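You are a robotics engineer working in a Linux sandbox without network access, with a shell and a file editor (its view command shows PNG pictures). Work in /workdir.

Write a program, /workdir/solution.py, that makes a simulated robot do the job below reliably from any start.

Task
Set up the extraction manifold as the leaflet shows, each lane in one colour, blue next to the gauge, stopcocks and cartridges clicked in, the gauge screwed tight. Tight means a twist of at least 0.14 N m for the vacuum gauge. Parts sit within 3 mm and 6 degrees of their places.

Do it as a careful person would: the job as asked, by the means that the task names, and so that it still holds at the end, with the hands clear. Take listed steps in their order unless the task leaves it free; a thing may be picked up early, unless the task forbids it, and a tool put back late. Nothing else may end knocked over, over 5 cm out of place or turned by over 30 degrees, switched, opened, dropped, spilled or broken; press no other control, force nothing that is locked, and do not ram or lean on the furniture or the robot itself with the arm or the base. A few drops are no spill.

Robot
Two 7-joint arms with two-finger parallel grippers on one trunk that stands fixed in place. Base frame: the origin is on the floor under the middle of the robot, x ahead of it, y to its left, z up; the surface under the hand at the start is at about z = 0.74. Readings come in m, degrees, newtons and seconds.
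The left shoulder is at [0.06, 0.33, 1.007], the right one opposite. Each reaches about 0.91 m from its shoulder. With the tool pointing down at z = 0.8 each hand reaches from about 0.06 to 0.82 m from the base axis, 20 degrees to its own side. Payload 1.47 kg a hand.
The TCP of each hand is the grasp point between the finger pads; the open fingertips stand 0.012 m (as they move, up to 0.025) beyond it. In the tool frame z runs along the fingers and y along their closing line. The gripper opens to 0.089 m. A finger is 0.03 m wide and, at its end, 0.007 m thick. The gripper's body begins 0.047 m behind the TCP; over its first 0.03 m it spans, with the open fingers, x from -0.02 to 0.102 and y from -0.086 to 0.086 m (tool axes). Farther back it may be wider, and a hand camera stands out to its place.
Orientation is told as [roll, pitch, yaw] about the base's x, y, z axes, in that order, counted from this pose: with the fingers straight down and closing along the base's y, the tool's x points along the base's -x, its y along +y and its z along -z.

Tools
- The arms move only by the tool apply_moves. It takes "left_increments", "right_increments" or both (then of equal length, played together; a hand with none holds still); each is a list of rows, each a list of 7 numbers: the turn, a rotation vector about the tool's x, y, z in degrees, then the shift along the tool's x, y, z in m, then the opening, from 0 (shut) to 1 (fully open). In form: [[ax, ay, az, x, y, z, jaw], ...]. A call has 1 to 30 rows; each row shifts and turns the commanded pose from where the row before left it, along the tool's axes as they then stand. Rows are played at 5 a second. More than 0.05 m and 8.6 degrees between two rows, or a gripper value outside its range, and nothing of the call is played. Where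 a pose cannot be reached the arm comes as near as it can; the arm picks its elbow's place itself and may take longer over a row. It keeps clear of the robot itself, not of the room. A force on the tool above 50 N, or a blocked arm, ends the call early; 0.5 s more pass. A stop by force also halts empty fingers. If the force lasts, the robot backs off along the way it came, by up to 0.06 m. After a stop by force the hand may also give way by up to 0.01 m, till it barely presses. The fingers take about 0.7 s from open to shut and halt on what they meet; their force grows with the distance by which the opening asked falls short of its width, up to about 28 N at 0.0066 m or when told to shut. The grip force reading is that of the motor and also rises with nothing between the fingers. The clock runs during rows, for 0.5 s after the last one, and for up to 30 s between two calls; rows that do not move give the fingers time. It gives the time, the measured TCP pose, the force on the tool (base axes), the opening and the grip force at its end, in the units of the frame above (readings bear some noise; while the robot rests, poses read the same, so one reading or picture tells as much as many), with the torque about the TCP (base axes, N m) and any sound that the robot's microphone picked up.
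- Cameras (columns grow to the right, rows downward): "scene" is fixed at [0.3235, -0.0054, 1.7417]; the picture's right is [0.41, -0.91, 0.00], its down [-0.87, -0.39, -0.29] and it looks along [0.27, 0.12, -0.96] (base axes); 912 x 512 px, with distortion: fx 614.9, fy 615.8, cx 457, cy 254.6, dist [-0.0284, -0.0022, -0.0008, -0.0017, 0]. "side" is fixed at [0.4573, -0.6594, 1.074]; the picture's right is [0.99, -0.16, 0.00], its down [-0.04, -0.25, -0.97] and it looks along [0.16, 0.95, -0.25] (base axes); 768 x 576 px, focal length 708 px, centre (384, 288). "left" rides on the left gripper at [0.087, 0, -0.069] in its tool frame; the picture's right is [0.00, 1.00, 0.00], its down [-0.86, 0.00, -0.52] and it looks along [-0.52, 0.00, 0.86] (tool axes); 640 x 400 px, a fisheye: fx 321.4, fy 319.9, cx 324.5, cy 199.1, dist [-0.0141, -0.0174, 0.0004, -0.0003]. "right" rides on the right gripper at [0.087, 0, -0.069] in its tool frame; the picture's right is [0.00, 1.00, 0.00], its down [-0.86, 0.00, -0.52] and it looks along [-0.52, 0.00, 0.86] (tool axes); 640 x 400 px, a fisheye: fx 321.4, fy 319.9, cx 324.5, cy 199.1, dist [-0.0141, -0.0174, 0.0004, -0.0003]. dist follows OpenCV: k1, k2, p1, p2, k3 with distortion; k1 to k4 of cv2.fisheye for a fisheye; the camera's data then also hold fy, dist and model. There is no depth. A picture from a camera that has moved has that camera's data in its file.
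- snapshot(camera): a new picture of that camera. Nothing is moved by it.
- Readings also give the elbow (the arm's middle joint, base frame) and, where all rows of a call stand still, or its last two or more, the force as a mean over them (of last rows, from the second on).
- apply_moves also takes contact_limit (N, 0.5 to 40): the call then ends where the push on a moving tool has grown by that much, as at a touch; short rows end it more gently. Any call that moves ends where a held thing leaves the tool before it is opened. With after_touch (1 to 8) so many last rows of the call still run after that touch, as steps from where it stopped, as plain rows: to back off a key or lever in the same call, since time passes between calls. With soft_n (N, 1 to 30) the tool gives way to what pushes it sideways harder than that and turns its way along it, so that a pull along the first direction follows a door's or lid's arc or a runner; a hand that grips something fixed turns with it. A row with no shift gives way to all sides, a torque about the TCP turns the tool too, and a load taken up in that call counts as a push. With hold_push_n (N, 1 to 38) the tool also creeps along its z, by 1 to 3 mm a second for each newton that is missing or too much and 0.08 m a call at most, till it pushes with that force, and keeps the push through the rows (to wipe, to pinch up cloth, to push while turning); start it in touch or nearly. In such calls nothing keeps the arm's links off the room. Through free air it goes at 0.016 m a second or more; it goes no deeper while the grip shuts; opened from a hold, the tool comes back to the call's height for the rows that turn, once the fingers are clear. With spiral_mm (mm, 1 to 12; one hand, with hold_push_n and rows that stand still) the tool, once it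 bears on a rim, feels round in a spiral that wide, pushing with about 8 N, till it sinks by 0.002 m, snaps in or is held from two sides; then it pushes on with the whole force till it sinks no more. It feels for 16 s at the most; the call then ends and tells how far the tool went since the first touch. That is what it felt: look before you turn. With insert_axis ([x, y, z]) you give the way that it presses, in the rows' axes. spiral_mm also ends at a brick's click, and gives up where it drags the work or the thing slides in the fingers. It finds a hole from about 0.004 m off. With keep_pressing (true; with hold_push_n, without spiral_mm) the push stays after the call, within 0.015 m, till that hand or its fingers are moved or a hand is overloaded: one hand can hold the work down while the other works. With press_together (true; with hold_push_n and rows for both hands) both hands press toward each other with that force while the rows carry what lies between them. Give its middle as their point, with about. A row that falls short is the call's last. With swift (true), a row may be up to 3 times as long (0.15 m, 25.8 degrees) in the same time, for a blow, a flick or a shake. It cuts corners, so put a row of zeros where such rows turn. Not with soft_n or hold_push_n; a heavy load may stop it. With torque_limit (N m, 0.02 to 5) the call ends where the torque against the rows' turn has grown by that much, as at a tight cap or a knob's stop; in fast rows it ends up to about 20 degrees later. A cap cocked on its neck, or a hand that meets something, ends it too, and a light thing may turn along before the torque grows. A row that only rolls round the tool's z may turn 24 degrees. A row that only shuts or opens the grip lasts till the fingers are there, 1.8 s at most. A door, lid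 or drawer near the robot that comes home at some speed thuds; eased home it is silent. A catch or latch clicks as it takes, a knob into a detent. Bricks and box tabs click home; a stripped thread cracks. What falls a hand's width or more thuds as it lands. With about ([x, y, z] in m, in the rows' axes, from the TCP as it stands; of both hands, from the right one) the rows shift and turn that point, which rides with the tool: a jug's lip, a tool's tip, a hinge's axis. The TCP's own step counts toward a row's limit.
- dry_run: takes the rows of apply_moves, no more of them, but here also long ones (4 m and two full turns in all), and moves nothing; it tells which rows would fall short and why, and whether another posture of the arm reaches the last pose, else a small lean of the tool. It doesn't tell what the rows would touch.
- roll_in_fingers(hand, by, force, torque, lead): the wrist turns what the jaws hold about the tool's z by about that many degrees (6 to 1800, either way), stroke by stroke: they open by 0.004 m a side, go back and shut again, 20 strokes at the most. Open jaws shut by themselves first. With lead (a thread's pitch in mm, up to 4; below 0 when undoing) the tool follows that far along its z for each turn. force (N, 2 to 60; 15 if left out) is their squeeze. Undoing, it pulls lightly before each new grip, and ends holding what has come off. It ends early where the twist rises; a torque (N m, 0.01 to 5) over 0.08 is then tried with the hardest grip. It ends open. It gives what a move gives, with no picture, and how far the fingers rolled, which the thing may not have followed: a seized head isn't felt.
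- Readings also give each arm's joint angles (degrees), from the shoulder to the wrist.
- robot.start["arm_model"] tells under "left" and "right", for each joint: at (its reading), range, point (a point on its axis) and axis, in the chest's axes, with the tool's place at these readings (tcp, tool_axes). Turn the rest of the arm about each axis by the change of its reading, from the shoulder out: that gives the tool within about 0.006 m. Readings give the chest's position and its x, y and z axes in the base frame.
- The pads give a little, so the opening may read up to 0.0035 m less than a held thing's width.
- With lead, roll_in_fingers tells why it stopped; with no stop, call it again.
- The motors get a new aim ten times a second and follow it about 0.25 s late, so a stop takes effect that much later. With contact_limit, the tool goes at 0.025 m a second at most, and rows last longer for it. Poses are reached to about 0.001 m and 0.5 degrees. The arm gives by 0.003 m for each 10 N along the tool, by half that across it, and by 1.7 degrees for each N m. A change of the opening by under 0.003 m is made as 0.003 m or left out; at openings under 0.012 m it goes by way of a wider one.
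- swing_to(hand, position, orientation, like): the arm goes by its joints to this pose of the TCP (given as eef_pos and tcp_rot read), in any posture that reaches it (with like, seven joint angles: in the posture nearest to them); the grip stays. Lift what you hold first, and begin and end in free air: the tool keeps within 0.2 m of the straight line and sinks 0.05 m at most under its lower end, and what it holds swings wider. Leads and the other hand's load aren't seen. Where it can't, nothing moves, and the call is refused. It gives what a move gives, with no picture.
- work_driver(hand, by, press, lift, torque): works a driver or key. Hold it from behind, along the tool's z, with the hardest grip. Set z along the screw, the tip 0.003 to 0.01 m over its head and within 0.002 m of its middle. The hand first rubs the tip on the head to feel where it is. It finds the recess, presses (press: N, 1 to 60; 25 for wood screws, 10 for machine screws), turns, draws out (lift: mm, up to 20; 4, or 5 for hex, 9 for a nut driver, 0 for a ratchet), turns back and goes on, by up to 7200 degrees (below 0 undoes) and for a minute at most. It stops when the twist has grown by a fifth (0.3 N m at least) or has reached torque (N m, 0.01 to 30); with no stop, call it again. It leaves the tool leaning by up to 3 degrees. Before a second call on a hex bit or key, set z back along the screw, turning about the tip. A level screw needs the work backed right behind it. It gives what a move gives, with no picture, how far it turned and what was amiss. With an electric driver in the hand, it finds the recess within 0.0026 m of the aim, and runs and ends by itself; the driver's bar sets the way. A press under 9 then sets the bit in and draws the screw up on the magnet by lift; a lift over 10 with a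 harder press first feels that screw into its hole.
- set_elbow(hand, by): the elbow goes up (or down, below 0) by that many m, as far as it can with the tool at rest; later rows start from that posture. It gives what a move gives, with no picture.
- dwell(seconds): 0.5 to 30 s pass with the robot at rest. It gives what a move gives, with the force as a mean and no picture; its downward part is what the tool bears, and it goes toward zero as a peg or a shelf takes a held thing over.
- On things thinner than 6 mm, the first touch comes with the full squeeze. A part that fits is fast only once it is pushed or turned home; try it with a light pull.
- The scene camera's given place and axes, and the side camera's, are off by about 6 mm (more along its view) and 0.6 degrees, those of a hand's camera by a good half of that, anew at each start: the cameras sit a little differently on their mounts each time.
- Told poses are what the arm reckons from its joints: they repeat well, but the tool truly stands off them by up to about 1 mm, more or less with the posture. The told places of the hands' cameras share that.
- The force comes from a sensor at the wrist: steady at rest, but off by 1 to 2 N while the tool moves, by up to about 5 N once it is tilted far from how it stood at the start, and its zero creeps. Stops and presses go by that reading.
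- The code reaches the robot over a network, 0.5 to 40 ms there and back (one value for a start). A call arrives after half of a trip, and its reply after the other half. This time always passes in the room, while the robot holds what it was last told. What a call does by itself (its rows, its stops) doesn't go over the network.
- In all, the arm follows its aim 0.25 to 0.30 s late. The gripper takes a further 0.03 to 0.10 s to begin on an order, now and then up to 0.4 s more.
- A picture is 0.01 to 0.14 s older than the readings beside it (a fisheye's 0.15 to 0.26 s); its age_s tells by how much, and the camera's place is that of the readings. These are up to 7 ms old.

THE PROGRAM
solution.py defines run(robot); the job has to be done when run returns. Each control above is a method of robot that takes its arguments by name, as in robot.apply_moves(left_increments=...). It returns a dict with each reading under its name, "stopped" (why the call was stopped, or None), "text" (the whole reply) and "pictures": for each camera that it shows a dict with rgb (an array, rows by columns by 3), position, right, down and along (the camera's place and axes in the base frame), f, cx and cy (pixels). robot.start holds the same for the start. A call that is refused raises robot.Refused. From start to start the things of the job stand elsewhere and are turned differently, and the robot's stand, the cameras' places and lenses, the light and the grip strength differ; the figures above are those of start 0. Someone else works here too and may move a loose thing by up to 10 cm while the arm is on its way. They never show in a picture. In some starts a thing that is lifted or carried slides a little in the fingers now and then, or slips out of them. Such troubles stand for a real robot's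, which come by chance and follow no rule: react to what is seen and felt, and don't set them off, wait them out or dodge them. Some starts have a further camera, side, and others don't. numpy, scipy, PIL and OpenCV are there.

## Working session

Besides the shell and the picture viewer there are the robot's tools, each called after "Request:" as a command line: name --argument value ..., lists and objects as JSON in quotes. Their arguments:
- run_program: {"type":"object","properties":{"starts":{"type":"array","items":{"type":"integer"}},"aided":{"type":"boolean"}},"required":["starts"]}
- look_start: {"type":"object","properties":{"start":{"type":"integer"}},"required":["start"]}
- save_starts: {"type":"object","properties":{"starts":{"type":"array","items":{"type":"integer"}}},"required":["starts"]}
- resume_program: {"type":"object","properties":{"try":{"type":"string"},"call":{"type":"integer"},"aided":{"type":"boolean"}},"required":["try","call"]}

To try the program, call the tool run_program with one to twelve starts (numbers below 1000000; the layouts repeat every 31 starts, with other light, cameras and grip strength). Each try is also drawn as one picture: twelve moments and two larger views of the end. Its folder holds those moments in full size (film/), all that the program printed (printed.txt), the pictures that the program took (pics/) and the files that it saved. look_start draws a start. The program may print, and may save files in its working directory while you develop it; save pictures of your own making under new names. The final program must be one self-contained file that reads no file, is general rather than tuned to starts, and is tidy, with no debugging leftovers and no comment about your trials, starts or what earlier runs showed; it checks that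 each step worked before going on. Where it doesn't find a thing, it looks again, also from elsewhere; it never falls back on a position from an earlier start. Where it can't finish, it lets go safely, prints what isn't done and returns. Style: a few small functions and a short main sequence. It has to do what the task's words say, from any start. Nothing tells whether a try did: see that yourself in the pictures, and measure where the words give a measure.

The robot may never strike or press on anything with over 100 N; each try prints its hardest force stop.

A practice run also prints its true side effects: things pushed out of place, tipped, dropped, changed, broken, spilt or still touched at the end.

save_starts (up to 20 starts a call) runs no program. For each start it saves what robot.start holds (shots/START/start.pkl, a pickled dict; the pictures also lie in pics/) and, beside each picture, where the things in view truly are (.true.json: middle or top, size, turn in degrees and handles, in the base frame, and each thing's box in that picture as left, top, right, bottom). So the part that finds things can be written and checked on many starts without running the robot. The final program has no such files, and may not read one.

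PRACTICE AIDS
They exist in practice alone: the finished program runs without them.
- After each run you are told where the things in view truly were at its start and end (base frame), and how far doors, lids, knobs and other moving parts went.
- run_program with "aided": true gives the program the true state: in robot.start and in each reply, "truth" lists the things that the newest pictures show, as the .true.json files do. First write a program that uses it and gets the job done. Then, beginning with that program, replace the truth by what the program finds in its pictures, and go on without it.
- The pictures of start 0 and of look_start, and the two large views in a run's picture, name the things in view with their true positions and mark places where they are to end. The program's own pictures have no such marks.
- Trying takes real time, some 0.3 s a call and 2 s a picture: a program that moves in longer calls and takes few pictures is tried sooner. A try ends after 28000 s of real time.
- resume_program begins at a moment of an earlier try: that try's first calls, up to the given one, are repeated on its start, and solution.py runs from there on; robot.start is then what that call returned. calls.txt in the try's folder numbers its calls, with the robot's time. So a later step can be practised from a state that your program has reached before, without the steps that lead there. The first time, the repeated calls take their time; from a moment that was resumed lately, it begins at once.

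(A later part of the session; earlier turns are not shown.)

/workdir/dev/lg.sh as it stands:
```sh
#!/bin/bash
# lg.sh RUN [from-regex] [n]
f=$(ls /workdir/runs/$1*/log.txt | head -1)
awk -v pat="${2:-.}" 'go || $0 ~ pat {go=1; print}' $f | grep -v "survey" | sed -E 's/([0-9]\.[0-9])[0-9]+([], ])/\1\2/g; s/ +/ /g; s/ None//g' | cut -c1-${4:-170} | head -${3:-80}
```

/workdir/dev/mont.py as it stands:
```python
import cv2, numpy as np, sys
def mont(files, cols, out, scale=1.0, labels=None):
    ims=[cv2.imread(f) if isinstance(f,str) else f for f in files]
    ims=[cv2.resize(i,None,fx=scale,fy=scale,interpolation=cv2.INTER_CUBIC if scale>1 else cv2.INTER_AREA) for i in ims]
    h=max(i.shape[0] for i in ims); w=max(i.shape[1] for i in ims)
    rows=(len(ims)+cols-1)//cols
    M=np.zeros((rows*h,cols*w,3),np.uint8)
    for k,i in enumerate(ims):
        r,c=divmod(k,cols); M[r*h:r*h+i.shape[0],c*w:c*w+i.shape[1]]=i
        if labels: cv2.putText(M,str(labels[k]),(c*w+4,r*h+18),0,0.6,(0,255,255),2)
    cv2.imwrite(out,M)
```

```bash
cd /workdir && cat src/d_arm.py src/e_plan.py
```

```text
# ---------------------------------------------------------------- the arms

OPEN, RELEASE = 0.089, 0.007  # the widest opening; how far the fingers open to let go
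DOWN = turn('y', 180)
LINKS = [(0, 0, 0), (0, 0, 0), (0.0525, 0, 0.293), (-0.0775, 0, 0.3426), (0, 0, 0), (-0.076, 0, 0.097), (0, 0, 0.1497)]
CAMERA = pose([0.087, 0, -0.069], np.array([[0, 1, 0], [-0.8557, 0, -0.5175], [-0.5175, 0, 0.8557]]).T)
FINGER = [((-15, 15), (0, 7), (-12, 0)), ((-15, 15), (0, 12.5), (-38, -12)), ((-10, 10), (0, 20), (-46, -38)),
          ((-7, 7), (0, 31), (-52, -46)), ((-7, 7), (0, 41), (-58, -52)), ((-7, 7), (0, 50), (-72, -58))]
PALM = [((-21, 30), (-54, 54), (-77, -46)), ((-41, 41), (-55, 55), (-120, -77)), ((-61, -33), (-30, 30), (-124, -77)),
        ((30, 115), (-17, 17), (-104, -55)), ((-48, 48), (-48, 48), (-260, -120))]


def shoulder(side):
    return np.array([0.06, 0.33 * side, 1.007])


def fingertip(gap):
    """How far the fingertips stand beyond the TCP at an opening."""
    return np.interp(gap, [0, 0.013, 0.027, 0.044, 0.067, 0.089], [0.0247, 0.0254, 0.0256, 0.024, 0.020, 0.0128])


def shell(xs, ys, zs, spacing):
    """Points all over the faces of a box given in mm."""
    ticks = [np.linspace(a, b, int(abs(b - a) / spacing) + 2) for a, b in (xs, ys, zs)]
    points = np.stack(np.meshgrid(*ticks), -1).reshape(-1, 3)
    return MM * points[np.any((points == points.min(0)) | (points == points.max(0)), axis=1)]


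def outline(thing):
    """Points all over a thing, in its own frame."""
    return np.vstack([shell(*np.array([points.min(0), points.max(0)]).T / MM, 10) for _, points in thing.solids])


@functools.cache
def hand_points(gap):
    finger = np.vstack([shell(*part, 7) for part in FINGER]) + [0, gap / 2, fingertip(gap)]
    return np.vstack([finger, finger * [1, -1, 1], *(shell(*part, 16) for part in PALM)])


def forward(side, joints):
    """The tool's pose for each row of joint angles."""
    R, p = np.eye(3), shoulder(side)
    for axis, angle, link in zip('zyzyzyz', joints.T, LINKS):
        R = R @ rotation(axis, -side * angle if axis == 'z' else angle)
        p = p + R @ link
    return pose(p, R * [-1, -1, 1])


def zyz(R):
    return np.degrees([np.arctan2(R[:, 1, 2], R[:, 0, 2]), np.arccos(np.clip(R[:, 2, 2], -1, 1)),
                       np.arctan2(R[:, 2, 1], -R[:, 2, 0])])


def inverse(side, tools, flare):
    """Joint angles for tool poses, with the elbow swung out by so many degrees, and the strain of each posture."""
    z = tools[:, :3, 2]
    wrist = target = tools[:, :3, 3] - 0.2467 * z - shoulder(side)
    for _ in range(12):
        d = norm(wrist, axis=-1)
        bend = np.arccos(np.clip((d * d - 0.2977 ** 2 - 0.3513 ** 2) / (2 * 0.2977 * 0.3513), -1, 1))
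        lean = np.arccos(wrist[:, 2] / d) - np.arctan2(0.3513 * np.sin(bend), 0.2977 + 0.3513 * np.cos(bend))
        upper = (Rotation.from_rotvec(-side * flare * wrist / d[:, None], degrees=True).as_matrix()
                 @ rotation('z', bearing(wrist)) @ rotation('y', np.degrees(lean) - 10.16))
        fore = upper @ rotation('y', np.degrees(bend) + 22.91)
        offset = fore[:, :, 2] - z * np.sum(fore[:, :, 2] * z, -1, keepdims=True)
        miss = target - 0.076 * offset / (norm(offset, axis=-1, keepdims=True) + 1e-9) - wrist
        wrist = wrist + 0.7 * miss
    q = np.stack([*zyz(upper), np.degrees(bend) + 22.91, *zyz(fore.transpose(0, 2, 1) @ tools[:, :3, :3] * [-1, -1, 1])], -1)
    q[:, :3] = np.where(np.abs(q[:, 2:3]) > 90, wrap(q[:, :3] * [1, -1, 1] + [180, 0, 180]), q[:, :3])
    q[:, ::2] *= -side
    spare = np.min([q[:, 3] - 38, 165 - q[:, 3], q[:, 5] - 14, 150 - q[:, 5], 168 - np.abs(q[:, ::2]).max(-1)], 0)
    strain = flare / 15 + np.abs(q[:, 2]) / 60 + np.maximum(15 - spare, 0) / 5
    return q, np.where((spare > 0) & (norm(miss, axis=-1) < 2 * MM), strain, np.inf)


def posture(side, tools):
    """The easiest joint angles for each tool pose, and their strain; that is infinite for a pose out of reach."""
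    joints, strains = zip(*(inverse(side, tools, flare) for flare in (0, 30, 60)))
    pick = np.argmin(strains, 0), np.arange(len(tools))
    return np.array(joints)[pick], np.array(strains)[pick]


class Arm:
    def __init__(self, robot, name):
        self.robot, self.name, self.side = robot, name, 1 if name == 'left' else -1
        self.reply, self.mount, self.gap = robot.start, CAMERA, OPEN
        self.load = None  # the thing held, with its pose in the tool's frame
        self.taken = None  # the plan by which it was gripped
        self.heard = ''

    def read(self, what):
        return np.array(self.reply[f'{self.name}_{what}'])

    @property
    def tool(self):
        roll, pitch, yaw = self.read('tcp_rot')
        return pose(self.read('eef_pos')) @ turn('z', yaw) @ turn('y', pitch) @ turn('x', roll) @ DOWN

    @property
    def points(self):
        """Points all over the hand and what it holds, in the tool's frame."""
        hand = hand_points(round(max(self.gap, float(self.read('grip_width'))), 3))
        return np.vstack([hand, carry(self.load.pose, outline(self.load))]) if self.load else hand

    def call(self, control, **arguments):
        """Runs one of the robot's controls. Returns why it stopped early, if it did."""
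        try:
            self.reply = getattr(self.robot, control)(**arguments)
        except self.robot.Refused as refusal:
            raise Trouble(f'the {self.name} arm refused a move: {refusal}') from None
        self.heard += ''.join(line for line in self.reply['text'].splitlines() if 'heard' in line)
        if self.load and self.gap == 0 and self.read('grip_width') < 0.004:
            lost, self.load = self.load, None
            raise Trouble(f'{lost} slipped out of the fingers')
        return self.reply['stopped']

    def play(self, rows, **options):
        rows = [[*map(float, row), min(float(self.gap) / OPEN, 1)] for row in rows]
        for first in range(0, len(rows), 30):
            if stopped := self.call('apply_moves', **{f'{self.name}_increments': rows[first:first + 30]}, **options):
                return stopped

    def rest(self, rows=2, **options):
        return self.play(np.zeros((rows, 6)), **options)

    def grip(self, gap):
        self.gap = gap
        self.rest(3)
        return float(self.read('grip_width'))

    def move(self, goal, step=0.02, **options):
        """Moves the tool in a straight line."""
        way = inv(self.tool) @ goal
        swing = Rotation.from_matrix(way[:3, :3]).as_rotvec(degrees=True)
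        count = int(max(norm(way[:3, 3]) / step, norm(swing) / 8)) + 1
        slides = Rotation.from_rotvec(-np.outer(np.arange(count), swing) / count, degrees=True).apply(way[:3, 3] / count)
        return self.play([[*swing / count, *slide] for slide in slides] + [np.zeros(6)], **options)

    def swing(self, joints, goal):
        """Goes to a pose by the joints."""
        R = goal[:3, :3] @ DOWN[:3, :3]
        yaw = bearing(R[:, 0]) if abs(R[2, 0]) < 0.9999 else bearing(R[:, 1]) - 90
        R = rotation('z', -yaw) @ R
        angles = np.degrees([np.arctan2(-R[1, 2], R[1, 1]), np.arctan2(-R[2, 0], R[0, 0])]).tolist() + [float(wrap(yaw))]
        if stopped := self.call('swing_to', hand=self.name, position=goal[:3, 3].tolist(), orientation=angles, like=joints.tolist()):
            raise Trouble(f'the {self.name} arm was stopped on its way: {stopped}')

    def look(self):
        self.rest()
        return View(self.robot.snapshot(camera=self.name)['pictures'][self.name], self.tool @ self.mount)


# ---------------------------------------------------------------- planning

Plan = namedtuple('Plan', 'tool width gap cost')  # where the hand grips, what width it meets, how wide it opens


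class Relief:
    """The heights of all that stands on the bench."""
    CELL, SIZE = 1.5 * MM, (600, 860)

    def __init__(self, backdrop, things):
        heights = np.zeros_like(backdrop)
        solids = [points for thing in things for _, points in moved(thing.pose, thing.solids)]
        for points in sorted(solids, key=lambda points: points[:, 2].max()):
            hull = cv2.convexHull(np.int32((points[:, :2] - CORNER) / self.CELL * 16))
            cv2.fillConvexPoly(heights, hull, points[:, 2].max(), cv2.LINE_8, 4)
        self.grown = {0: np.maximum(heights, backdrop)}

    def above(self, points, margin=0):
        """How far points lie over the relief, once that is widened by a margin (mm)."""
        if margin not in self.grown:
            disc = cv2.getStructuringElement(cv2.MORPH_ELLIPSE, (2 * round(margin * MM / self.CELL) + 1,) * 2)
            self.grown[margin] = cv2.dilate(self.grown[0], disc)
        col, row = (np.clip((points[..., k] - CORNER[k]) / self.CELL + 0.5, 0, self.SIZE[k] - 1).astype(int) for k in (0, 1))
        return points[..., 2] - self.grown[margin][row, col]

    def clearance(self, poses, points, margin):
        """For each pose, the least height over the relief of the points that ride with it."""
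        batches = np.array_split(poses, len(poses) // 200 + 1)
        return np.hstack([self.above(points @ T[:, :3, :3].transpose(0, 2, 1) + T[:, None, :3, 3], margin).min(1) for T in batches])

    def lifted(self, tools, points, least=0.0):
        """The tool poses, raised until the points are well clear."""
        return shift(z=np.maximum(least, 0.02 - self.clearance(tools, points, 12)) / MM) @ tools

    def hides(self, point, tools):
        """Whether something stands between a point and the hand's camera."""
        eyes = (tools @ CAMERA)[:, None, :3, 3]
        return self.above(point + np.linspace(0.05, 0.6, 20)[:, None] * (eyes - point)).min(1) < 0


def aimed(point, heading, tilt=0):
    """A tool at a point, fingers down, its camera toward the heading; a tilt raises the camera's side."""
    return pose(point) @ turn('z', np.add(heading, 180)) @ DOWN @ turn('y', tilt)


def grid(*axes):
    return [a.ravel() for a in np.meshgrid(*axes)]


def effort(arm, tools, gaps, relief):
    """How awkward it is to come down to each tool pose; infinite if out of reach, or if the hand would touch."""
    cost, gaps = np.full(len(tools), np.inf), np.broadcast_to(np.round(gaps, 3), len(tools))
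    level = np.abs(tools[:, 2, 1]) < 0.1
    if level.any():
        cost[level] = (posture(arm.side, tools[level])[1] + posture(arm.side, shift(z=90) @ tools[level])[1]) / 2
    for gap in set(gaps[np.isfinite(cost)]):
        for margin, penalty in ((1.5, np.inf), (3, 2), (6, 1)):
            these = np.isfinite(cost) & (gaps == gap)
            cost[these] += np.where(relief.clearance(tools[these], hand_points(gap), margin) < MM, penalty, 0)
    return cost


def detour(arm, tools):
    """A small cost for the way that the joints have to go."""
    return np.abs(posture(arm.side, tools)[0] - arm.read('joint angles')).max(-1) / 90


def legs(side, start, end):
    """The stops into which a swing by the joints is cut so that each leg keeps near its straight line."""
    way = forward(side, np.linspace(start, end, 21))[:, :3, 3]
    if norm(way - np.linspace(way[0], way[-1], 21), axis=-1).max() < 0.12 and way[:, 2].min() > way[[0, -1], 2].min() - 0.03:
        return [end]
    return legs(side, start, (start + end) / 2) + legs(side, (start + end) / 2, end)


def travel(arm, goal, relief):
    """Swings the arm to a pose in free air, by a way that clears the relief."""
    start, ((end,), (strain,)) = arm.read('joint angles'), posture(arm.side, goal[None])
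    if np.isinf(strain):
        raise Trouble(f'a place is out of the {arm.name} arm\'s reach')
    for lift, lead in itertools.product((0, 3, 6, 10, 15, 22, 30), (0.5, 0.2, 0)):
        stops = [start + share * (end - start) - [0, lift, 0, 0, 0, 0, 0] for share in sorted({lead, 1 - lead}) if lift]
        pairs = list(itertools.pairwise([start, *stops, end]))
        way = forward(arm.side, np.vstack([np.linspace(a, b, 40) for a, b in pairs]))
        clearance = relief.clearance(way, arm.points, 8)
        if clearance.min() > min(0.012, clearance[0] - MM):
            *stops, _ = [stop for a, b in pairs for stop in legs(arm.side, a, b)]
            for stop in stops:
                arm.swing(stop, forward(arm.side, stop[None])[0])
            return arm.swing(end, goal)
    raise Trouble(f'the {arm.name} arm finds no free way')


def rise(arm, relief):
    """Draws the hand straight up until it and its load are clear."""
    arm.move(relief.lifted(arm.tool[None], arm.points, 0.02)[0], step=0.015)


def hold_point(thing):
    """The point of a thing that the pads centre on, and how far they reach below it."""
    kind = KINDS[thing.kind]
    if thing.lying:
        return thing.at(kind.waist), kind.width / 2 * MM
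    return thing.at(kind.top - 8 if thing.pose[2, 2] > 0 else 12), 8 * MM


def grasps(thing, exact):
    """Ways to grip a thing from above; the exact ones leave no doubt about how it then sits in the fingers."""
    point, below = hold_point(thing)
    gripped = thing.solids[-1:] if thing.kind in ('rack', 'lid') else thing.solids
    body = np.vstack([points for _, points in moved(thing.pose, gripped)])
    along = bearing(thing.pose[:3, 2]) if thing.lying else bearing(thing.pose[:3, 0]) + (thing.twist or 0)
    for angle, tilt, slide in itertools.product(range(0, 360, 15), range(-30, 61, 10), (0, -10, 10)):
        skew = abs(wrap(2 * angle)) / 2
        cost, true = abs(tilt) / 10 + abs(slide) / 4, True
        if thing.lying:
            true = skew == 0 and abs(tilt) <= (0 if thing.kind == 'stopcock' else 20) and not slide
            cost += 4 if skew == 90 else np.inf if skew > 45 else skew / 10 + 3 * (thing.kind == 'stopcock' and tilt != 0)
        elif thing.kind == 'stopcock':
            true, cost = skew <= 15, cost + (0 if skew <= 15 else skew / 10)
        elif thing.kind in ('rack', 'lid'):
            cost += (90 - skew) / 15 + 3 * abs(slide)
        elif thing.kind == 'gauge':
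            true = not (tilt or slide)
        across = turn('z', along + angle)[:3, 1]
        span = (body - point) @ across
        sin, cos = np.sin(np.radians(abs(tilt))), np.cos(np.radians(tilt))
        x = slide * MM - np.sign(tilt) * max(0.015 - below / (2 * sin + 1e-9), 0)
        depth = (below - (0.015 + np.sign(tilt) * x) * sin) / cos
        if abs(x) < 0.012 and depth > 0 and (true or not exact) and np.isfinite(cost):
            middle, width = point + across * (span.min() + span.max()) / 2, np.ptp(span)
            tool = aimed(middle, along + angle, tilt) @ pose([-x, 0, depth - fingertip(width)])
            yield Plan(tool, width, min(width + 0.012, OPEN), cost)
            yield Plan(tool, width, min(width + 0.006, OPEN), cost + 1.5)


def choose_grasp(arm, thing, goals, relief, exact):
    """The easiest grasp with which the arm can also put the thing at one of its goals."""
    tools, widths, gaps, costs = map(np.array, zip(*grasps(thing, exact)))
    costs += effort(arm, tools, gaps, relief) + detour(arm, tools) + 3 * relief.hides(thing.middle, shift(z=70) @ tools)
    plan = Plan(None, None, None, np.inf)
    for k in np.argsort(costs)[:120]:
        if costs[k] >= plan.cost:
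            break
        total = costs[k] + placing(arm, inv(tools[k]) @ thing.pose, widths[k], goals, relief)[1]
        if total < plan.cost:
            plan = Plan(tools[k], widths[k], gaps[k], total)
    return plan


def placing(arm, held, width, goals, relief):
    """The easiest tool pose with which a held thing is at one of its goals (poses and costs), and its cost."""
    poses, costs = goals
    tools = poses @ inv(held)
    costs = costs + effort(arm, tools, width + RELEASE, relief) + detour(arm, tools) / 2
    return tools[np.argmin(costs)], costs.min()


def free_spot(relief, arms, near, radius):
    """A free place on the bench in easy reach of the arms, above all of the first."""
    x, y = grid(np.arange(0.34, 0.75, 0.015), np.arange(-0.45, 0.58, 0.015))
    spots = np.stack([x, y, np.full_like(x, TABLE)], -1)
    rim = np.vstack([rod(None, 0, 0, r)[1][:24] for r in np.arange(radius, 0, -12)])
    cost = apart(spots, near) + 10 * (relief.clearance(pose(spots), rim, 9) < 0)
    for weight, arm in zip((3, 1.5), arms):
        cost += weight * np.maximum(np.abs(apart(spots, shoulder(arm.side)) - 0.53) - 0.1, 0)
    return spots[np.argmin(cost)]
```

```bash
cd /workdir && cat src/b_vision.py src/c_find.py
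```

```text
# ---------------------------------------------------------------- seeing

Match = namedtuple('Match', 'score pose weight')  # how well a drawing fits (up to 1), where, and how much it explains


class View:
    """One picture and the pose of its camera (x to the right, y down, z along the view)."""

    def __init__(self, picture, camera):
        self.picture, self.camera, self.eye, self.layers, self.patches = picture, camera, camera[:3, 3], {}, {}
        rgb = picture['rgb'].astype(np.float32)
        bench = cv2.remap(rgb, self.grid((0.3, -0.45), (50, 90), TABLE, 0.01), None, cv2.INTER_NEAREST)
        lit = bench[bench.min(-1) > 45]
        tint = np.median(lit, 0) if len(lit) else 140
        self.rgb = cv2.GaussianBlur(rgb * 140 / tint, (0, 0), 0.6)  # the bench comes out a neutral grey

    def pixels(self, points):
        pic, k = self.picture, self.picture['dist']
        x, y, z = np.moveaxis((points - self.eye) @ self.camera[:3, :3], -1, 0)
        if pic['model'] == 'fisheye':
            r = np.hypot(x, y) + 1e-9
            t = np.arctan2(r, z)
            gain = t * np.polyval([*k[3::-1], 1], np.minimum(t, 1.3) ** 2) / r
            u, v = x * gain, y * gain
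        else:
            x, y = x / z, y / z
            rr = x * x + y * y
            gain = np.polyval([k[4], k[1], k[0], 1], rr)
            u = x * gain + 2 * k[2] * x * y + k[3] * (rr + 2 * x * x)
            v = y * gain + 2 * k[3] * x * y + k[2] * (rr + 2 * y * y)
        return np.stack([pic['f'] * u + pic['cx'], pic['fy'] * v + pic['cy']], -1)

    def shows(self, points):
        where = self.pixels(points)
        return np.all((where > 5) & (where < np.subtract(self.rgb.shape[1::-1], 5)))

    def onto(self, points, z):
        """Where the rays through these points meet the level z."""
        ray = np.asarray(points) - self.eye
        return self.eye + ray * (z - self.eye[2]) / np.minimum(ray[..., 2:], -0.01)

    def layer(self, name):
        """How much each pixel looks like a paint, from 0 to 1; 'tone' is its brightness."""
        if name not in self.layers:
            top = self.rgb.max(-1)
            if name == 'tone':
                layer = np.log(self.rgb.mean(-1) + 8) / 0.3
            elif name == 'slate':
                blue = cv2.GaussianBlur(self.rgb @ np.float32([-0.7, -0.3, 1]) / (top + 20), (0, 0), 1)
                layer = np.clip((blue - 0.025) / 0.035, 0, 1) * (top > 30)
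            elif name == 'paper':
                layer = cv2.GaussianBlur(self.rgb @ np.float32([1, -1, 0]) / (top + 20), (0, 0), 2) > 0.07
            else:
                hue, strength = HUES[name]
                off = np.abs(wrap(cv2.cvtColor(self.rgb, cv2.COLOR_RGB2HSV)[..., 0] - hue))
                saturation = (top - self.rgb.min(-1)) / (top + 20) / strength
                layer = np.clip((saturation - 0.3) / 0.35, 0, 1) * np.clip(((40 if name == 'green' else 22) - off) / 8, 0, 1)
            self.layers[name] = layer.astype(np.float32)
        return self.layers[name]

    def erase(self, name, solids):
        """Takes solids that are accounted for out of a layer."""
        for _, points in solids:
            outline = cv2.convexHull(np.int32(self.pixels(points)))
            cv2.fillConvexPoly(self.layer(name), outline, 0)
            cv2.polylines(self.layer(name), [outline], True, 0, 3)
        self.patches.pop(name, None)

    def grid(self, corner, size, z, step):
        """The pixels of a grid on the level z, whose columns run along x and rows along y."""
        x, y = np.meshgrid(corner[0] + step * np.arange(size[0]), corner[1] + step * np.arange(size[1]))
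        return self.pixels(np.stack([x, y, np.full_like(x, z)], -1)).astype(np.float32)

    def from_above(self, names, *grid):
        where = self.grid(*grid)
        return [cv2.remap(self.layer(name), where, None, cv2.INTER_LINEAR) for name in names]

    def bench(self):
        return self.grid(CORNER, (560, 840), TRAY_TOP, 1.5 * MM)

    def spots(self, colour, z, least=20, most=1700):
        """The middles of the patches of a colour (of so many mm²), taken to lie on the level z."""
        if colour not in self.patches:
            mask = cv2.remap(self.layer(colour), self.bench, None, cv2.INTER_LINEAR) > 0.3
            _, _, stats, middles = cv2.connectedComponentsWithStats(mask.astype(np.uint8))
            self.patches[colour] = sorted(zip(1.5 ** 2 * stats[1:, 4], map(tuple, CORNER + 1.5 * MM * middles[1:])))
        return [self.onto([*m, TRAY_TOP], z) for area, m in self.patches[colour][::-1] if least < area < most]


def edges(image):
    return np.tanh((cv2.GaussianBlur(image, (0, 0), 1) - cv2.GaussianBlur(image, (0, 0), 4)) / 0.15)


def summit(values):
    """Where a parabola through three values has its top, counted from the middle one."""
    a, b, c = values
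    return np.clip(0.5 * (a - c) / min(a - 2 * b + c, -1e-9), -1, 1)


def match(view, solids, T, reach, step, floor=0.0):
    """Slides a drawing of the solids, cut off at the floor, over the picture to where it fits best."""
    placed = [(paint, np.maximum(points, [-9, -9, floor])) for paint, points in moved(T, solids) if paint]
    placed.sort(key=lambda solid: -norm(solid[1].mean(0) - view.eye))
    z = np.mean([points[:, 2].mean() for _, points in placed])
    outlines = [(paint, view.onto(points, z)[:, :2]) for paint, points in placed]
    extent = np.vstack([outline for _, outline in outlines])
    corner = extent.min(0) - 8 * step
    size = np.minimum(np.ptp(extent, axis=0) / step + 17, 600).astype(int)
    names = sorted({'tone' if paint in TONES else paint for paint, _ in placed})
    pad = int(reach / step) + 1
    fit, full = 0, 1e-9
    for name, patch in zip(names, view.from_above(names, corner - pad * step, size + 2 * pad, z, step)):
        drawing = np.zeros(size[::-1], np.float32)
        for paint, outline in outlines:
            value = TONES.get(paint, 0) if name == 'tone' else int(paint == name)
            cv2.fillConvexPoly(drawing, cv2.convexHull(np.int32((outline - corner) / step * 16)), value, cv2.LINE_8, 4)
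        drawing, weight = edges(drawing), 0.4 if name == 'tone' else 1
        fit = fit + weight * cv2.matchTemplate(edges(patch), drawing, cv2.TM_CCORR)
        full += weight * np.sum(drawing ** 2)
    row, col = np.add(np.unravel_index(fit[1:-1, 1:-1].argmax(), (2 * pad - 1,) * 2), 1)
    slide = np.array([col + summit(fit[row, col - 1:col + 2]), row + summit(fit[row - 1:row + 2, col])]) - pad
    weight = fit[row, col] / np.sqrt(full) * step / (view.eye[2] - z)
    return Match(fit[row, col] / full, pose([*slide * step, 0]) @ T, weight)


def best(matches):
    return max(matches, key=lambda m: m.score, default=Match(0, None, 0))


def swivel(view, solids, T, degrees, step, floor=0.0):
    """Improves a pose by turning it about the vertical, in steps that are halved from the given one."""
    found = match(view, solids, T, 5 * step, step, floor)
    for angle in degrees / np.array([1, 2, 4, 8]):
        middle = pose(carry(found.pose, np.vstack([points for _, points in solids]).mean(0)))
        tries = middle @ turn('z', [-angle, angle]) @ inv(middle) @ found.pose
        found = best([found] + [match(view, solids, T, 3 * step, step, floor) for T in tries])
    return found


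def sightings(view, marks, T, reach):
    """For each mark that is clearly seen: its middle on the thing, and its ray in the camera's frame."""
    seen = []
    for mark in marks:
        rough = match(view, mark, T, reach, 0.7 * MM)
        found = match(view, mark, rough.pose, 1.5 * MM, 0.4 * MM)
        middle = np.mean([points.mean(0) for _, points in mark], 0)
        if max(rough.score, found.score) > (0.3 if mark[0][0] == 'dark' else 0.4) and view.shows(carry(found.pose, middle)):
            ray = carry(inv(view.camera) @ found.pose, middle)
            seen.append((view, middle, ray / norm(ray)))
    return seen


def adjust(seen, T, height_doubt=0.5 * MM, mount_doubt=1e-4):
    """Fits a level thing's pose, and a correction of the camera's mount, to sightings of its marks.

    Returns both, and how many sightings agree with them."""
    def unpack(x):
        return (shift(*x[:3]) @ T @ turn('z', x[3]),
                pose(x[4:7] * MM, Rotation.from_rotvec(x[7:], degrees=True).as_matrix()))

    def misses(x):
        thing, mount = unpack(x)
        points = [carry(inv(view.camera @ mount) @ thing, middle) for view, middle, _ in seen]
        return np.reshape([p / norm(p) - ray for p, (_, _, ray) in zip(points, seen)], (-1, 3)) / 0.002

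    doubts = np.array([30, 30, height_doubt / MM, 10, *np.multiply([3, 3, 5, 0.4, 0.4, 0.4], mount_doubt)])
    x = least_squares(lambda x: np.r_[misses(x * doubts).ravel(), x], np.zeros(10), loss='soft_l1').x * doubts
    return *unpack(x), int(np.sum(norm(misses(x), axis=-1) < 6))


# ---------------------------------------------------------------- finding things

def find_by_lanes(view, solids, step):
    """A thing with the four coloured lanes, guessed from each pair of patches that lie the right distance apart."""
    spots = {colour: view.spots(colour, TABLE + max(p[:, 2].mean() for paint, p in solids if paint == colour)) for colour in LANES}
    guesses = []
    for a, b in itertools.combinations(LANES, 2):
        for p, q in itertools.product(spots[a], spots[b]):
            if abs(apart(p, q) / MM - LANES[a] + LANES[b]) < 6:
                guesses.append(flat(*p[:2], TABLE, bearing(p - q)) @ shift(-LANES[a]))
    found = best(match(view, solids, T, 4 * step, step) for T in guesses)
    return swivel(view, solids, found.pose, 3, step) if guesses else found


def find_by_brass(view, solids, step):
    """The tank, guessed from each brass-coloured patch."""
    guesses = [match(view, solids, flat(*p[:2], TABLE, yaw) @ shift(-127), 6 * step, step)
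               for p in view.spots('yellow', TABLE + 0.07, 250, 6000) for yaw in range(0, 360, 10)]
    return best(swivel(view, solids, m.pose, 4, step) for m in sorted(guesses, key=lambda m: -m.score)[:4])


def find_tray(view, step):
    mask = cv2.remap(view.layer('slate'), view.bench, None, cv2.INTER_LINEAR) > 0.5
    mask = cv2.morphologyEx(mask.astype(np.uint8), cv2.MORPH_OPEN, np.ones((5, 5)))
    solids, guesses = shape('tray'), []
    for outline in cv2.findContours(mask, cv2.RETR_EXTERNAL, cv2.CHAIN_APPROX_SIMPLE)[0]:
        middle, (a, b), yaw = cv2.minAreaRect(outline)
        if a * b > 4500:
            T = flat(*CORNER + np.multiply(middle, 1.5 * MM), TABLE, yaw + 90 * (b > a))
            guesses.append(swivel(view, solids, match(view, solids, T, 0.03, step).pose, 4, step))
    return best(guesses)


def find_backdrop(view, things):
    """A cautious relief of whatever large thing stands at the back of the bench, such as the leaflet."""
    for thing in things:
        view.erase('paper', moved(thing.pose, thing.solids))
    mask = view.from_above(['paper'], CORNER, Relief.SIZE, TABLE, Relief.CELL)[0] > 0.5
    mask = cv2.morphologyEx(mask.astype(np.uint8), cv2.MORPH_CLOSE, np.ones((7, 7)))
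    mask = cv2.morphologyEx(mask, cv2.MORPH_OPEN, np.ones((25, 25)))
    mask[:, :int(0.4 / Relief.CELL)] = 0
    mask = cv2.morphologyEx(mask, cv2.MORPH_CLOSE, np.ones((61, 61)))
    return TABLE - 0.004 + np.minimum(5 * Relief.CELL * cv2.distanceTransform(mask, cv2.DIST_L2, 3), 0.35)


def level_under(point, supports):
    """The height of the surface below a point: the bench, or the top of one of the supports."""
    for support in supports:
        slab = support.solids[0][1]
        if np.all(np.abs(carry(inv(support.pose), point)[:2]) < slab[:, :2].max(0)):
            return support.pose[2, 3] + slab[:, 2].max()
    return TABLE


def laid(kind, floor):
    """The pose of a part that lies along x."""
    return pose([0, 0, floor + KINDS[kind].width / 2 * MM]) @ turn('y', 88 if kind == 'cartridge' else 90)


def stances(kind, floor):
    """The ways in which a part may rest on a level, as poses over the origin, and how likely each is."""
    odds = (1 if floor == TABLE else 0.85) * (0.85 if kind == 'tube' else 1)
    ways = [(turn('z', yaw) @ laid(kind, floor), odds) for yaw in range(0, 360, 30)]
    if floor == TRAY_TOP:
        ways.append((pose([0, 0, TABLE + KINDS[kind].stowed * MM]), 1))
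    if kind == 'cartridge':
        ways.append((pose([0, 0, floor + KINDS[kind].top * MM]) @ turn('x', 180), 0.9 * odds))
    return ways


def find_part(view, colour, spot, supports, step):
    """The part and the stance that explain a coloured patch best."""
    around = np.array([[0, 0, 0], [0.02, 0, 0], [-0.02, 0, 0], [0, 0.02, 0], [0, -0.02, 0]])
    floors = {round(level_under(view.onto(spot, z) + d, supports), 3) for z in (0.75, 0.8, 0.86) for d in around}
    guesses = []
    for kind, floor in itertools.product(PARTS, floors):
        for stance, odds in stances(kind, floor):
            part = Thing(kind, colour, stance)
            T = pose(view.onto(spot, part.middle[2]) - part.middle) @ stance
            if abs(level_under(T[:3, 3], supports) - floor) < 0.03:
                part.score, part.pose, weight = match(view, part.solids, T, 10 * MM, 1.5 * step, floor)
                if abs(level_under(part.middle, supports) - floor) < 0.002:
                    guesses.append((weight * odds, part, floor, odds))
    finer = []
    for _, part, floor, odds in sorted(guesses, key=lambda guess: -guess[0])[:4]:
        found = (swivel(view, part.solids, part.pose, 10, step, floor) if part.lying
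                 else match(view, part.solids, part.pose, 3 * step, step, floor))
        finer.append((found.weight * odds, replace(part, pose=found.pose, score=found.score * odds)))
    return max(finer, key=lambda guess: guess[0], default=(0, Thing('tube')))[1]


def find_handle(view, stopcock, under=(), floor=0.0):
    """The stopcock, with the direction of its handle and its place fitted closely."""
    def fit(twist):
        solids = replace(stopcock, twist=twist).solids + list(under)
        found = match(view, solids, stopcock.pose, 1.2 * MM, 0.3 * MM, floor)
        return found.weight, twist, found

    twist = max(map(fit, (80, 180, 280) if stopcock.lying else np.arange(0, 360, 15)))[1]
    _, twist, found = max(map(fit, [twist] if stopcock.lying else twist + np.arange(-10, 11, 2)))
    return replace(stopcock, pose=found.pose, score=found.score, twist=twist)


def find_parts(view, wanted, supports, step):
    """The small parts at the wanted places. Each one found is taken out of the picture, so that those it touches show."""
    parts = []
    for colour in LANES:
        tried = []
        while spots := [p for p in view.spots(colour, TRAY_TOP + 0.01)
                        if wanted(p) and all(apart(p, q) > 3 * MM for q in tried)]:
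            tried.append(spots[0])
            part = find_part(view, colour, spots[0], supports, step)
            if part.score > 0.4:
                if part.kind == 'stopcock' and step < MM:
                    fitted = find_handle(view, part, floor=level_under(part.middle, supports))
                    part = replace(fitted, score=max(part.score, fitted.score))
                parts.append(part)
                view.erase(colour, moved(part.pose, part.solids))
    return parts
```

```bash
cd /workdir && dev/lg.sh 016_start4 "stopcock" 200 150 | grep -v "^.*plan \|measure" | tail -120
```

```text
 235 #151 p27 inspect the red tube 0.7 0.1 0.6 0.0 [-1.0 -1.5 0. ] [err [-1. 0.4 0. ]]
 235 #151 p27 FITTED the red tube [err [-1. 0.4 0. ]]
 235 #151 p27 ===== the lid
 245 #156 p28 hover the lid 1.4 False (1.0, ([1.1, 3.0, 0. ]),) [err [0.3 0.5 0. ] yaw 0.7]
 249 #158 p28 descended [ 0.1 -0.0 1.0]
 250 #159 p28 gripped the lid 0.0 0.0 0.034
 251 #160 p28 lifted 0.0 [err [-0.2 0.3 -0.3] yaw 0.7]
 256 #164 p29 in hand 4 [-0.2 -0.3 2.4] 0.074
 262 #168 p29 lower [-0.1 0.3 12.4] TOUCH [-0.2 0.1 -2.4] [err [ -0.2 0.4 -10. ] yaw -0.3]
 263 #169 p29 lower [ 0.2 0.4 11.9] TOUCH [-0.9 2.2 -0.6] [err [ -0.2 0.4 -10. ] yaw -0.3 tilt 1]
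 266 #170 p29 text: ['the left tool went since the first touch: [-0.0, 0.0, -0.0]', 'stopped in row 2 (left hand): it sank and bears again, or is held
 266 #170 p29 lower [-1.0 1.8 2.1] stopped in row 2 (left hand): it sank and bears again, or is held from two sides; the commanded pose is now the mea
 270 #175 p30 inspect the lid 0.7 0.1 0 0 [-0.0 1.9 0. ] [err [0.8 0.4 0. ] yaw -0.3]
 270 #175 p30 FITTED the lid [err [0.8 0.4 0. ] yaw -0.3]
 270 #175 p30 ===== the gauge
 278 #179 p31 hover the gauge 1.3 False ((0.8558499), ([0.0, 0.2, 0. ]),) [err [-0.5 -0.1 0. ]]
 282 #181 p31 descended [ 0.1 -0.5 0.1]
 283 #182 p31 gripped the gauge 0.0 0.0 0.054
 284 #183 p31 lifted 0.0 [err [-1. -0.1 -0.2]]
 293 #191 p32 lower [-1.1 0.5 7.4] TOUCH [-0.2 0.5 0.2] [err [-0.1 -0.4 -7. ]]
 295 #192 p32 lower [-0.7 -0.1 0.9] TOUCH [-0.2 1.1 0.8] [err [-0.1 0.6 -1. ]]
 348 #193 p32 text: ['fingers rolled: 720.0', 'strokes: 6']
 348 #193 p32 roll [ 0.3 -0.0 0.8]
 385 #194 p32 text: ['fingers rolled: 350.0', 'strokes: 5', 'stopped: the twist at the wrist rose to the torque asked for']
 385 #194 p32 roll the twist at the wrist rose to the torque asked for [ 0.3 -0.0 0.8]
 389 #198 p33 inspect the gauge 0.8 0.1 0 0 [-0.3 -0.8 0. ] [err [-0.4 -0.2 2. ]]
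 389 #198 p33 FITTED the gauge [err [-0.4 -0.2 2. ]]
 389 #198 p33 ===== the green stopcock
 389 #198 p33 TROUBLE the green stopcock cannot be gripped where it is
 403 #207 p35 inspect the green stopcock 0.3 0.0 0.8 0.0 [1.1 1.9 0. ] [err [-321. 127.1 97. ] yaw 90.8]
 407 #210 p36 hover the green stopcock 0.5 False ((0.6342394), ([3.1 , 0.4, 0. ]), np.int64(180)) [err [1.9 0.2 0.5] yaw 0.0]
 411 #212 p36 descended [-0.7 0.1 0.7 ]
 413 #213 p36 gripped the green stopcock 0.0 0.0 0.025
 414 #214 p36 lifted 0.0 [err [ 1.8 -0.9 0.5] yaw -0.1]
 423 #221 p37 lower [0.0 0.1 5.3 ] TOUCH [1.2 0.4 0.9] [err [ 1.3 0.5 -5. ] yaw -0.5]
 425 #222 p37 lower [ 1.0 -0.3 0.8 ] TOUCH [ 1.2 -0.5 2.1] [err [ 1.3 0.5 -1. ] yaw -0.5]
 429 #227 p38 inspect the green stopcock 0.5 0.0 0.5 0.0 [-0.6 0.3 0. ] [err [ 3.8 1.7 -1. ] yaw 74.5]
 429 #227 p38 handle 285.0 7 0.3 [err [ 4.6 -1.6 -1. ] yaw 81.5]
 437 #230 p39 inspect the green stopcock 0.5 0.0 0.4 0.0 [0.0 0.7 0. ] [err [ 3.9 2.4 -1. ] yaw 74.5]
 437 #230 p39 handle 7 308 0.3 [err [ 1.1 0.4 -1. ] yaw 22.5]
 444 #233 p40 inspect the green stopcock 0.4 0.0 0.4 0.0 [ 0.4 -0.3 0. ] [err [ 4.3 2. -1. ] yaw 74.5]
 444 #233 p40 handle 308 287 0.3 [err [ 1.7 0.8 -1. ] yaw 1.5]
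 450 #237 p40 turn 0 -17.0 0.0 [err [ 1.7 -0.2 -1. ] yaw 5.5 tilt 1]
 454 #239 p40 press [0.3 0.0 0.8] [-5.6 -8.9 20.1] heard: snap
 459 #244 p41 inspect the green stopcock 0.4 0.0 0.3 0.0 [-0.4 0.4 0. ] [err [2.9 0.5 0. ] yaw 95.5]
 459 #244 p41 FITTED the green stopcock [err [-0.4 0.5 0. ] yaw 5.5]
 459 #244 p41 ===== the yellow stopcock
 463 #247 p42 hover the yellow stopcock 10.4 False ((0.9212729), ([-2.0, -2.3, 0. ]), 80) [err [ 0.7 -1.2 0.9]]
 467 #249 p42 descended [0.0 0.3 0.2]
 469 #250 p42 gripped the yellow stopcock 0.0 0.0 0.043
 470 #251 p42 lifted 0.0 [err [-0.8 -0.7 0.4] tilt 92]
 476 #253 p42 put down [-0.2 0.6 -0.1] [err [ 0.5 0.3 -0.1] tilt 92]
 483 #258 p43 hover the yellow stopcock 3.4 False ((0.92905164), ([-1.6, -0.7, 0. ]), 80) [err [-1.1 -0.5 0.9]]
 488 #260 p43 descended [-0.3 0.4 -0.7] TOUCH 
 489 #261 p43 gripped the yellow stopcock 0.0 0.0 0.032
 490 #262 p43 lifted 0.0 [err [0. 0.2 0. ] tilt 91]
 497 #269 p44 REFUSED swing_to it found no way there; nothing moved
 497 #269 p44 TROUBLE the right arm refused a move: it found no way there; nothing moved
 503 #274 p44 put down [ 0.1 -1.5 0.1] [err [-0.5 1.3 -0.1] tilt 91]
 520 #284 p46 inspect the yellow stopcock 0.4 0.0 0.9 0.0 [0.1 1.1 0. ] [err [-185.8 80.4 122. ] yaw -89.5]
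 522 #287 p47 hover the yellow stopcock 1.7 False ((0.95007724), ([2.8, 1.4, 0. ]), 80) [err [1. 0.1 0.9]]
 527 #289 p47 descended [-0.6 0.1 -0.6] TOUCH 
 528 #290 p47 gripped the yellow stopcock 0.0 0.0 0.032
 529 #291 p47 lifted 0.0 [err [1.5 0.4 0.8] tilt 91]
 545 #301 p48 lower [0.2 0.0 2.1] TOUCH [0.4 0.2 1.3] [err [-0.6 0.3 -1. ] yaw 10.2 tilt 1]
 552 #307 p49 inspect the yellow stopcock 0.7 0.1 0.4 0.0 [ 0.1 -2.3 0. ] [err [-1. -5.3 -1. ] yaw -158.8]
 552 #307 p49 handle 169.9 159 0.6 [err [ 0.2 -1.9 -1. ] yaw 0.2]
 558 #311 p49 turn 0 111.0 0.0 [err [-0.8 -1.9 -1. ] yaw 0.2 tilt 1]
 567 #317 p50 inspect the yellow stopcock 0.8 0.1 0.5 0.0 [0.1 0.7 0. ] [err [ 4.1 0.4 -1. ] yaw 89.2]
 567 #317 p50 handle 270.0 270 0.7 [err [ 1. 0.4 -1. ] yaw -0.8]
 572 #321 p50 turn 0 0.0 0.0 [err [ 1. 0.4 -1. ] yaw -0.8]
 575 #322 p50 press [0.3 0.1 0.8 ] [-1.9 -5.1 16.6] heard: snap
 580 #327 p51 inspect the yellow stopcock 0.8 0.1 0.5 0.0 [0.1 0.7 0. ] [err [4.3 0.2 0. ] yaw 89.2]
 580 #327 p51 FITTED the yellow stopcock [err [1. 0.1 0. ] yaw -0.8]
 580 #327 p51 ===== the blue stopcock
 584 #330 p52 hover the blue stopcock 1.6 False ((0.7346431), ([1.6, 0.2, 0. ]), 280) [err [ 1.2 -1.3 0.9]]
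 588 #332 p52 descended [-0.1 0.1 -0.3] TOUCH 
 590 #333 p52 gripped the blue stopcock 0.0 0.0 0.026
 591 #334 p52 lifted 0.0 [err [ 1.2 -0.2 0.9]]
 601 #342 p53 lower [0.3 0.4 3.2] TOUCH [ 0.7 -0.1 -0.3] [err [ 0.6 -0.6 -5. ] yaw -11.0]
 609 #349 p54 inspect the blue stopcock 0.5 0.0 0.4 0.0 [ 0.6 -0.0 0. ] [err [ 1.3 -3.9 -1. ] yaw 167.0]
 609 #349 p54 handle 180.1 107 0.4 [err [ 4.6 -3.2 -1. ] yaw -86.0]
 612 #352 p55 inspect the blue stopcock 0.5 0.0 0.4 0.0 [-0.7 0.0 0. ] [err [ 0.5 -3.8 -1. ] yaw 167.0]
 612 #352 p55 handle 107 180 0.3 [err [ 0.7 -0.8 -1. ] yaw -13.0]
 615 #355 p56 inspect the blue stopcock 0.5 0.0 0.4 0.0 [ 0.5 -0.1 0. ] [err [ 1. -4. -1.] yaw 167.0]
 615 #355 p56 handle 180 188 0.4 [err [ 0.5 -1.2 -1. ] yaw -5.0]
 621 #359 p56 turn 0 82.0 0.0 [err [ 1.5 -1.2 -1. ] yaw -5.0 tilt 1]
 628 #365 p57 inspect the blue stopcock 0.4 0.0 0.4 0.0 [-1.2 0.6 0. ] [err [ 2.8 0.6 -1. ] yaw 86.0]
 628 #365 p57 handle 270.0 58 0.2 [err [ 6. -1.3 -1. ] yaw 144.0]
 634 #368 p58 inspect the blue stopcock 0.4 0.0 0.4 0.0 [-0.1 -0.5 0. ] [err [ 2.6 0.1 -1. ] yaw 86.0]
 634 #368 p58 handle 58 23 0.3 [err [ 3.9 -3.6 -1. ] yaw 109.0]
 641 #371 p58 TROUBLE the fingers missed the blue stopcock
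 655 #380 p60 inspect the blue stopcock 0.4 0.0 0.3 0.0 [-0.2 2.9 0. ] [err [ 2.4 1.2 -1. ] yaw 89.2]
 662 #384 p61 inspect the blue stopcock 0.4 0.0 0.5 0.0 [ 0.5 -1.1 0. ] [err [ 3. 0. -1.] yaw 89.2]
 662 #384 p61 handle 23 240 0.3 [err [ 0. 1.4 -1. ] yaw -30.8]
 668 #387 p62 inspect the blue stopcock 0.4 0.0 0.3 0.0 [ 1.0 -0.6 0. ] [err [ 4. -0.6 -1. ] yaw 89.2]
 668 #387 p62 handle 240 264 0.4 [err [ 0.9 -0.3 -1. ] yaw -6.8]
 674 #391 p62 turn 0 6.0 0.0 [err [ 1.9 0.7 -1. ] yaw -6.8 tilt 2]
 678 #393 p62 press [0.3 0.0 0.8 ] [-5.8 -5.6 18.9] heard: snap
 683 #398 p63 inspect the blue stopcock 0.3 0.0 0.4 0.0 [-1.7 -0.1 0. ] [err [3.2 0.3 0. ] yaw 82.2]
 683 #398 p63 TROUBLE the blue stopcock is not in its place
 696 #407 p65 inspect the blue stopcock 0.3 0.0 0.2 0.0 [-0.2 1.5 0. ] [err [3.5 0.3 0. ] yaw 82.2]
 730 #434 p74 hover the blue stopcock 3.0 False
 750 #449 p79 hover the blue stopcock 5.4 False ((0.5619812), ([87.4, -1.7, 0. ]), 80) [err [ 137.3 -510.3 -121.1]]
 754 #452 p80 hover the blue stopcock 2.1 False ((0.49402708), ([-27.1, 0.5, 0. ]), 80) [err [ 113.1 -516.4 -121.1]]
 756 #455 p81 hover the blue stopcock 1.9 False ((0.42588952), ([-64.0, 0.8, 0. ]), 280) [err [ 46.4 -515.5 -121.1]]
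 756 #455 p81 TROUBLE the blue stopcock cannot be gripped where it is
 768 #463 p83 inspect the blue stopcock 0.4 0.0 0.4 0.0 [-0.4 1.3 0. ] [err [3.3 0.1 0. ] yaw 82.2]
 775 #467 p84 inspect the blue stopcock 0.3 0.0 0.2 0.0 [0.1 0.0 0. ] [err [3.4 0.1 0. ] yaw 82.2]
 775 #467 p84 TROUBLE the blue stopcock does not stand in its port
 787 #476 p86 inspect the blue stopcock 0.3 0.0 0.2 0.0 [-0.1 1.4 0. ] [err [3.7 0.3 0. ] yaw 82.2]
 812 #492 p91 hover the blue stopcock 8.3 False
 816 #495 p92 hover the blue stopcock 2.2 False
 839 #510 p97 hover the blue stopcock 5.4 False ((0.546668), ([88.4, -1.5, 0. ]), 280) [err [ 137.3 -517. -121.1]]
 842 #513 p98 hover the blue stopcock 2.4 False ((0.4403943), ([-62.9, 1.0, 0. ]), 280) [err [ 74.3 -516. -121.1]]
 845 #516 p99 hover the blue stopcock 2.5 False ((0.42284137), ([74.7, 0.8, 0. ]), 280) [err [ 148.8 -515. -121.1]]
 845 #516 p99 TROUBLE the blue stopcock could not be picked up
 857 #524 p101 inspect the blue stopcock 0.3 0.0 0.3 0.0 [-1.0 2.2 0. ] [err [2.7 1.1 0. ] yaw 82.2]
 878 #540 p106 hover the blue stopcock 3.3 False
 881 #543 p107 hover the blue stopcock 2.7 False ((0.6221317), ([70.8, 19.1, 0. ]), 280) [err [ 94.5 -515.4 -121.1]]
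```

```bash
cd /workdir && python3 dev/pics.py 016_start4 38,41,50,57,63,65 2 1 2>&1 | tail -2; cat dev/pics.py; cat dev/replay.py
```

```text
import sys,glob,pickle; sys.path.insert(0,'/workdir/dev')
from mont import *
start,tape=pickle.load(open(glob.glob(f'/workdir/runs/{sys.argv[1]}*/tape.pkl')[0],'rb'))
P=[None]+[list(r['pictures'].values())[0]['rgb'][...,::-1] for n,k,r in tape if n=='snapshot']
ids=[int(a) for a in sys.argv[2].split(',')]
mont([cv2.resize(P[i],(640,400)) if P[i].shape[0]>400 else P[i].copy() for i in ids],int(sys.argv[3]) if len(sys.argv)>3 else 3,'/workdir/view/a.png',float(sys.argv[4]) if len(sys.argv)>4 else 0.75,ids)
"""replay(run): runs the sources (or the run's own solution.py) on a recorded tape, as long as the calls stay the same."""
import sys,glob,pickle,os
sys.path.insert(0,'/workdir/dev')
from mont import mont
for f in sorted(glob.glob('/workdir/src/[a-y]_*.py'))+['/workdir/dev/z_log.py']: exec(compile(open(f).read(),f,'exec'))
class End(BaseException): pass
def folder(run): return sorted(glob.glob(f'/workdir/runs/{run}*'),key=len)[0]
class Tape:
    class Refused(Exception): pass
    def __init__(s,run,stop=None,begin=None):
        d=folder(run); s.start,s.tape=pickle.load(open(d+'/tape.pkl','rb')); s.i=0
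        state=pickle.load(open(d+'/resumed.pkl','rb')) if os.path.exists(d+'/resumed.pkl') else None
        s.base=state.get('n',189) if state else 0
        if begin:
            state=pickle.load(open(d+f'/state_{begin}.pkl','rb')); s.i=begin-s.base
            s.start=dict(s.start)
            for n,k,r in s.tape[:s.i]:
                if n!='snapshot' and not isinstance(r,str): s.start=r
            DEV['pic']=sum(n=='snapshot' for n,k,r in s.tape[:s.i])
        if state:
            import zlib,base64; DEV['state']=base64.b64encode(zlib.compress(pickle.dumps(state)))
        s.stop=stop and stop-s.base
    def __getattr__(s,name):
        def call(**kw):
            if s.i>=len(s.tape) or s.i==s.stop: raise End()
            n,k,r=s.tape[s.i]; s.i+=1
            if n!=name: print('DIVERGED at',s.i+s.base,n,name); raise End()
            if isinstance(r,str): raise s.Refused(r)
            return r
        return call
VIEWS=[]; BENCH=[]
_vi=View.__init__
def _init(s,*a): _vi(s,*a); VIEWS.append(s); s.truth=dict(DEV['truth'])
View.__init__=_init
_bi=Bench.__init__
def _binit(s,*a): _bi(s,*a); BENCH.append(s)
Bench.__init__=_binit
def replay(run,stop=None,quiet=True,begin=None):
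    DEV['file']=open('/tmp/replay.log','w') if quiet else sys.stdout; DEV['n']=0
    try: main_run(Taped(Tape(run,stop,begin)))
    except End: return sys.exc_info()[2]
    except Exception: print(traceback.format_exc()[-400:]); return sys.exc_info()[2]
def frame(tb,name):
    out=None
    while tb:
        if tb.tb_frame.f_code.co_name==name: out=tb.tb_frame.f_locals
        tb=tb.tb_next
    return out
def state(run,n):
    """bench at a checkpoint"""
    DEV['file']=open('/tmp/replay.log','w'); t=Taped(Tape(run,None,n)); b=Bench(t); checkpoint(b,job()); return b
def shot(run,n,mounts=None):
    """view of the snapshot that is call n"""
    t=Tape(run); name,k,r=t.tape[n-1-t.base]; cam=k['camera']; pic=r['pictures'][cam]
    if cam=='scene': v=View(pic,pose(pic['position'],np.array([pic['right'],pic['down'],pic['along']]).T))
    else:
        last=sorted(glob.glob(folder(run)+'/state_*.pkl'),key=lambda f:int(f.split('_')[-1][:-4]))
        m=pickle.load(open(last[-1],'rb'))['mounts'][cam=='right'] if last else CAMERA
        a=Arm(t,cam); a.reply=[x for nm,_,x in t.tape[:n-1-t.base] if nm!='snapshot' and not isinstance(x,str)][-1]; v=View(pic,a.tool@m); v.tool=a.tool
    v.truth={x['name']:x for x in r.get('truth',[])}; return v
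def draw(v,things,scale=1):
    im=cv2.resize(v.picture['rgb'][...,::-1],None,fx=scale,fy=scale,interpolation=cv2.INTER_CUBIC)
    for t in things:
        for p,pts in (moved(t.pose,t.solids) if isinstance(t,Thing) else t):
            if p is None: continue
            uv=(v.pixels(pts)+0.5)*scale-0.5
            cv2.polylines(im,[cv2.convexHull(np.int32(uv*16))],True,(255,0,255),1,cv2.LINE_AA,4)
    return im
def crop(v,point,things=(),half=50,scale=4):
    c=np.int32(v.pixels(np.asarray(point,float))); im=draw(v,things,scale); im=cv2.copyMakeBorder(im,*[half*scale]*4,cv2.BORDER_CONSTANT)
    return im[c[1]*scale:(c[1]+2*half)*scale,c[0]*scale:(c[0]+2*half)*scale].copy()
def relief_image(r):
    h=np.uint8(np.clip((r.grown[0]-0.736)/0.15,0,1)**0.5*255); return cv2.applyColorMap(h.T[::-1,::-1].copy(),cv2.COLORMAP_VIRIDIS)
```

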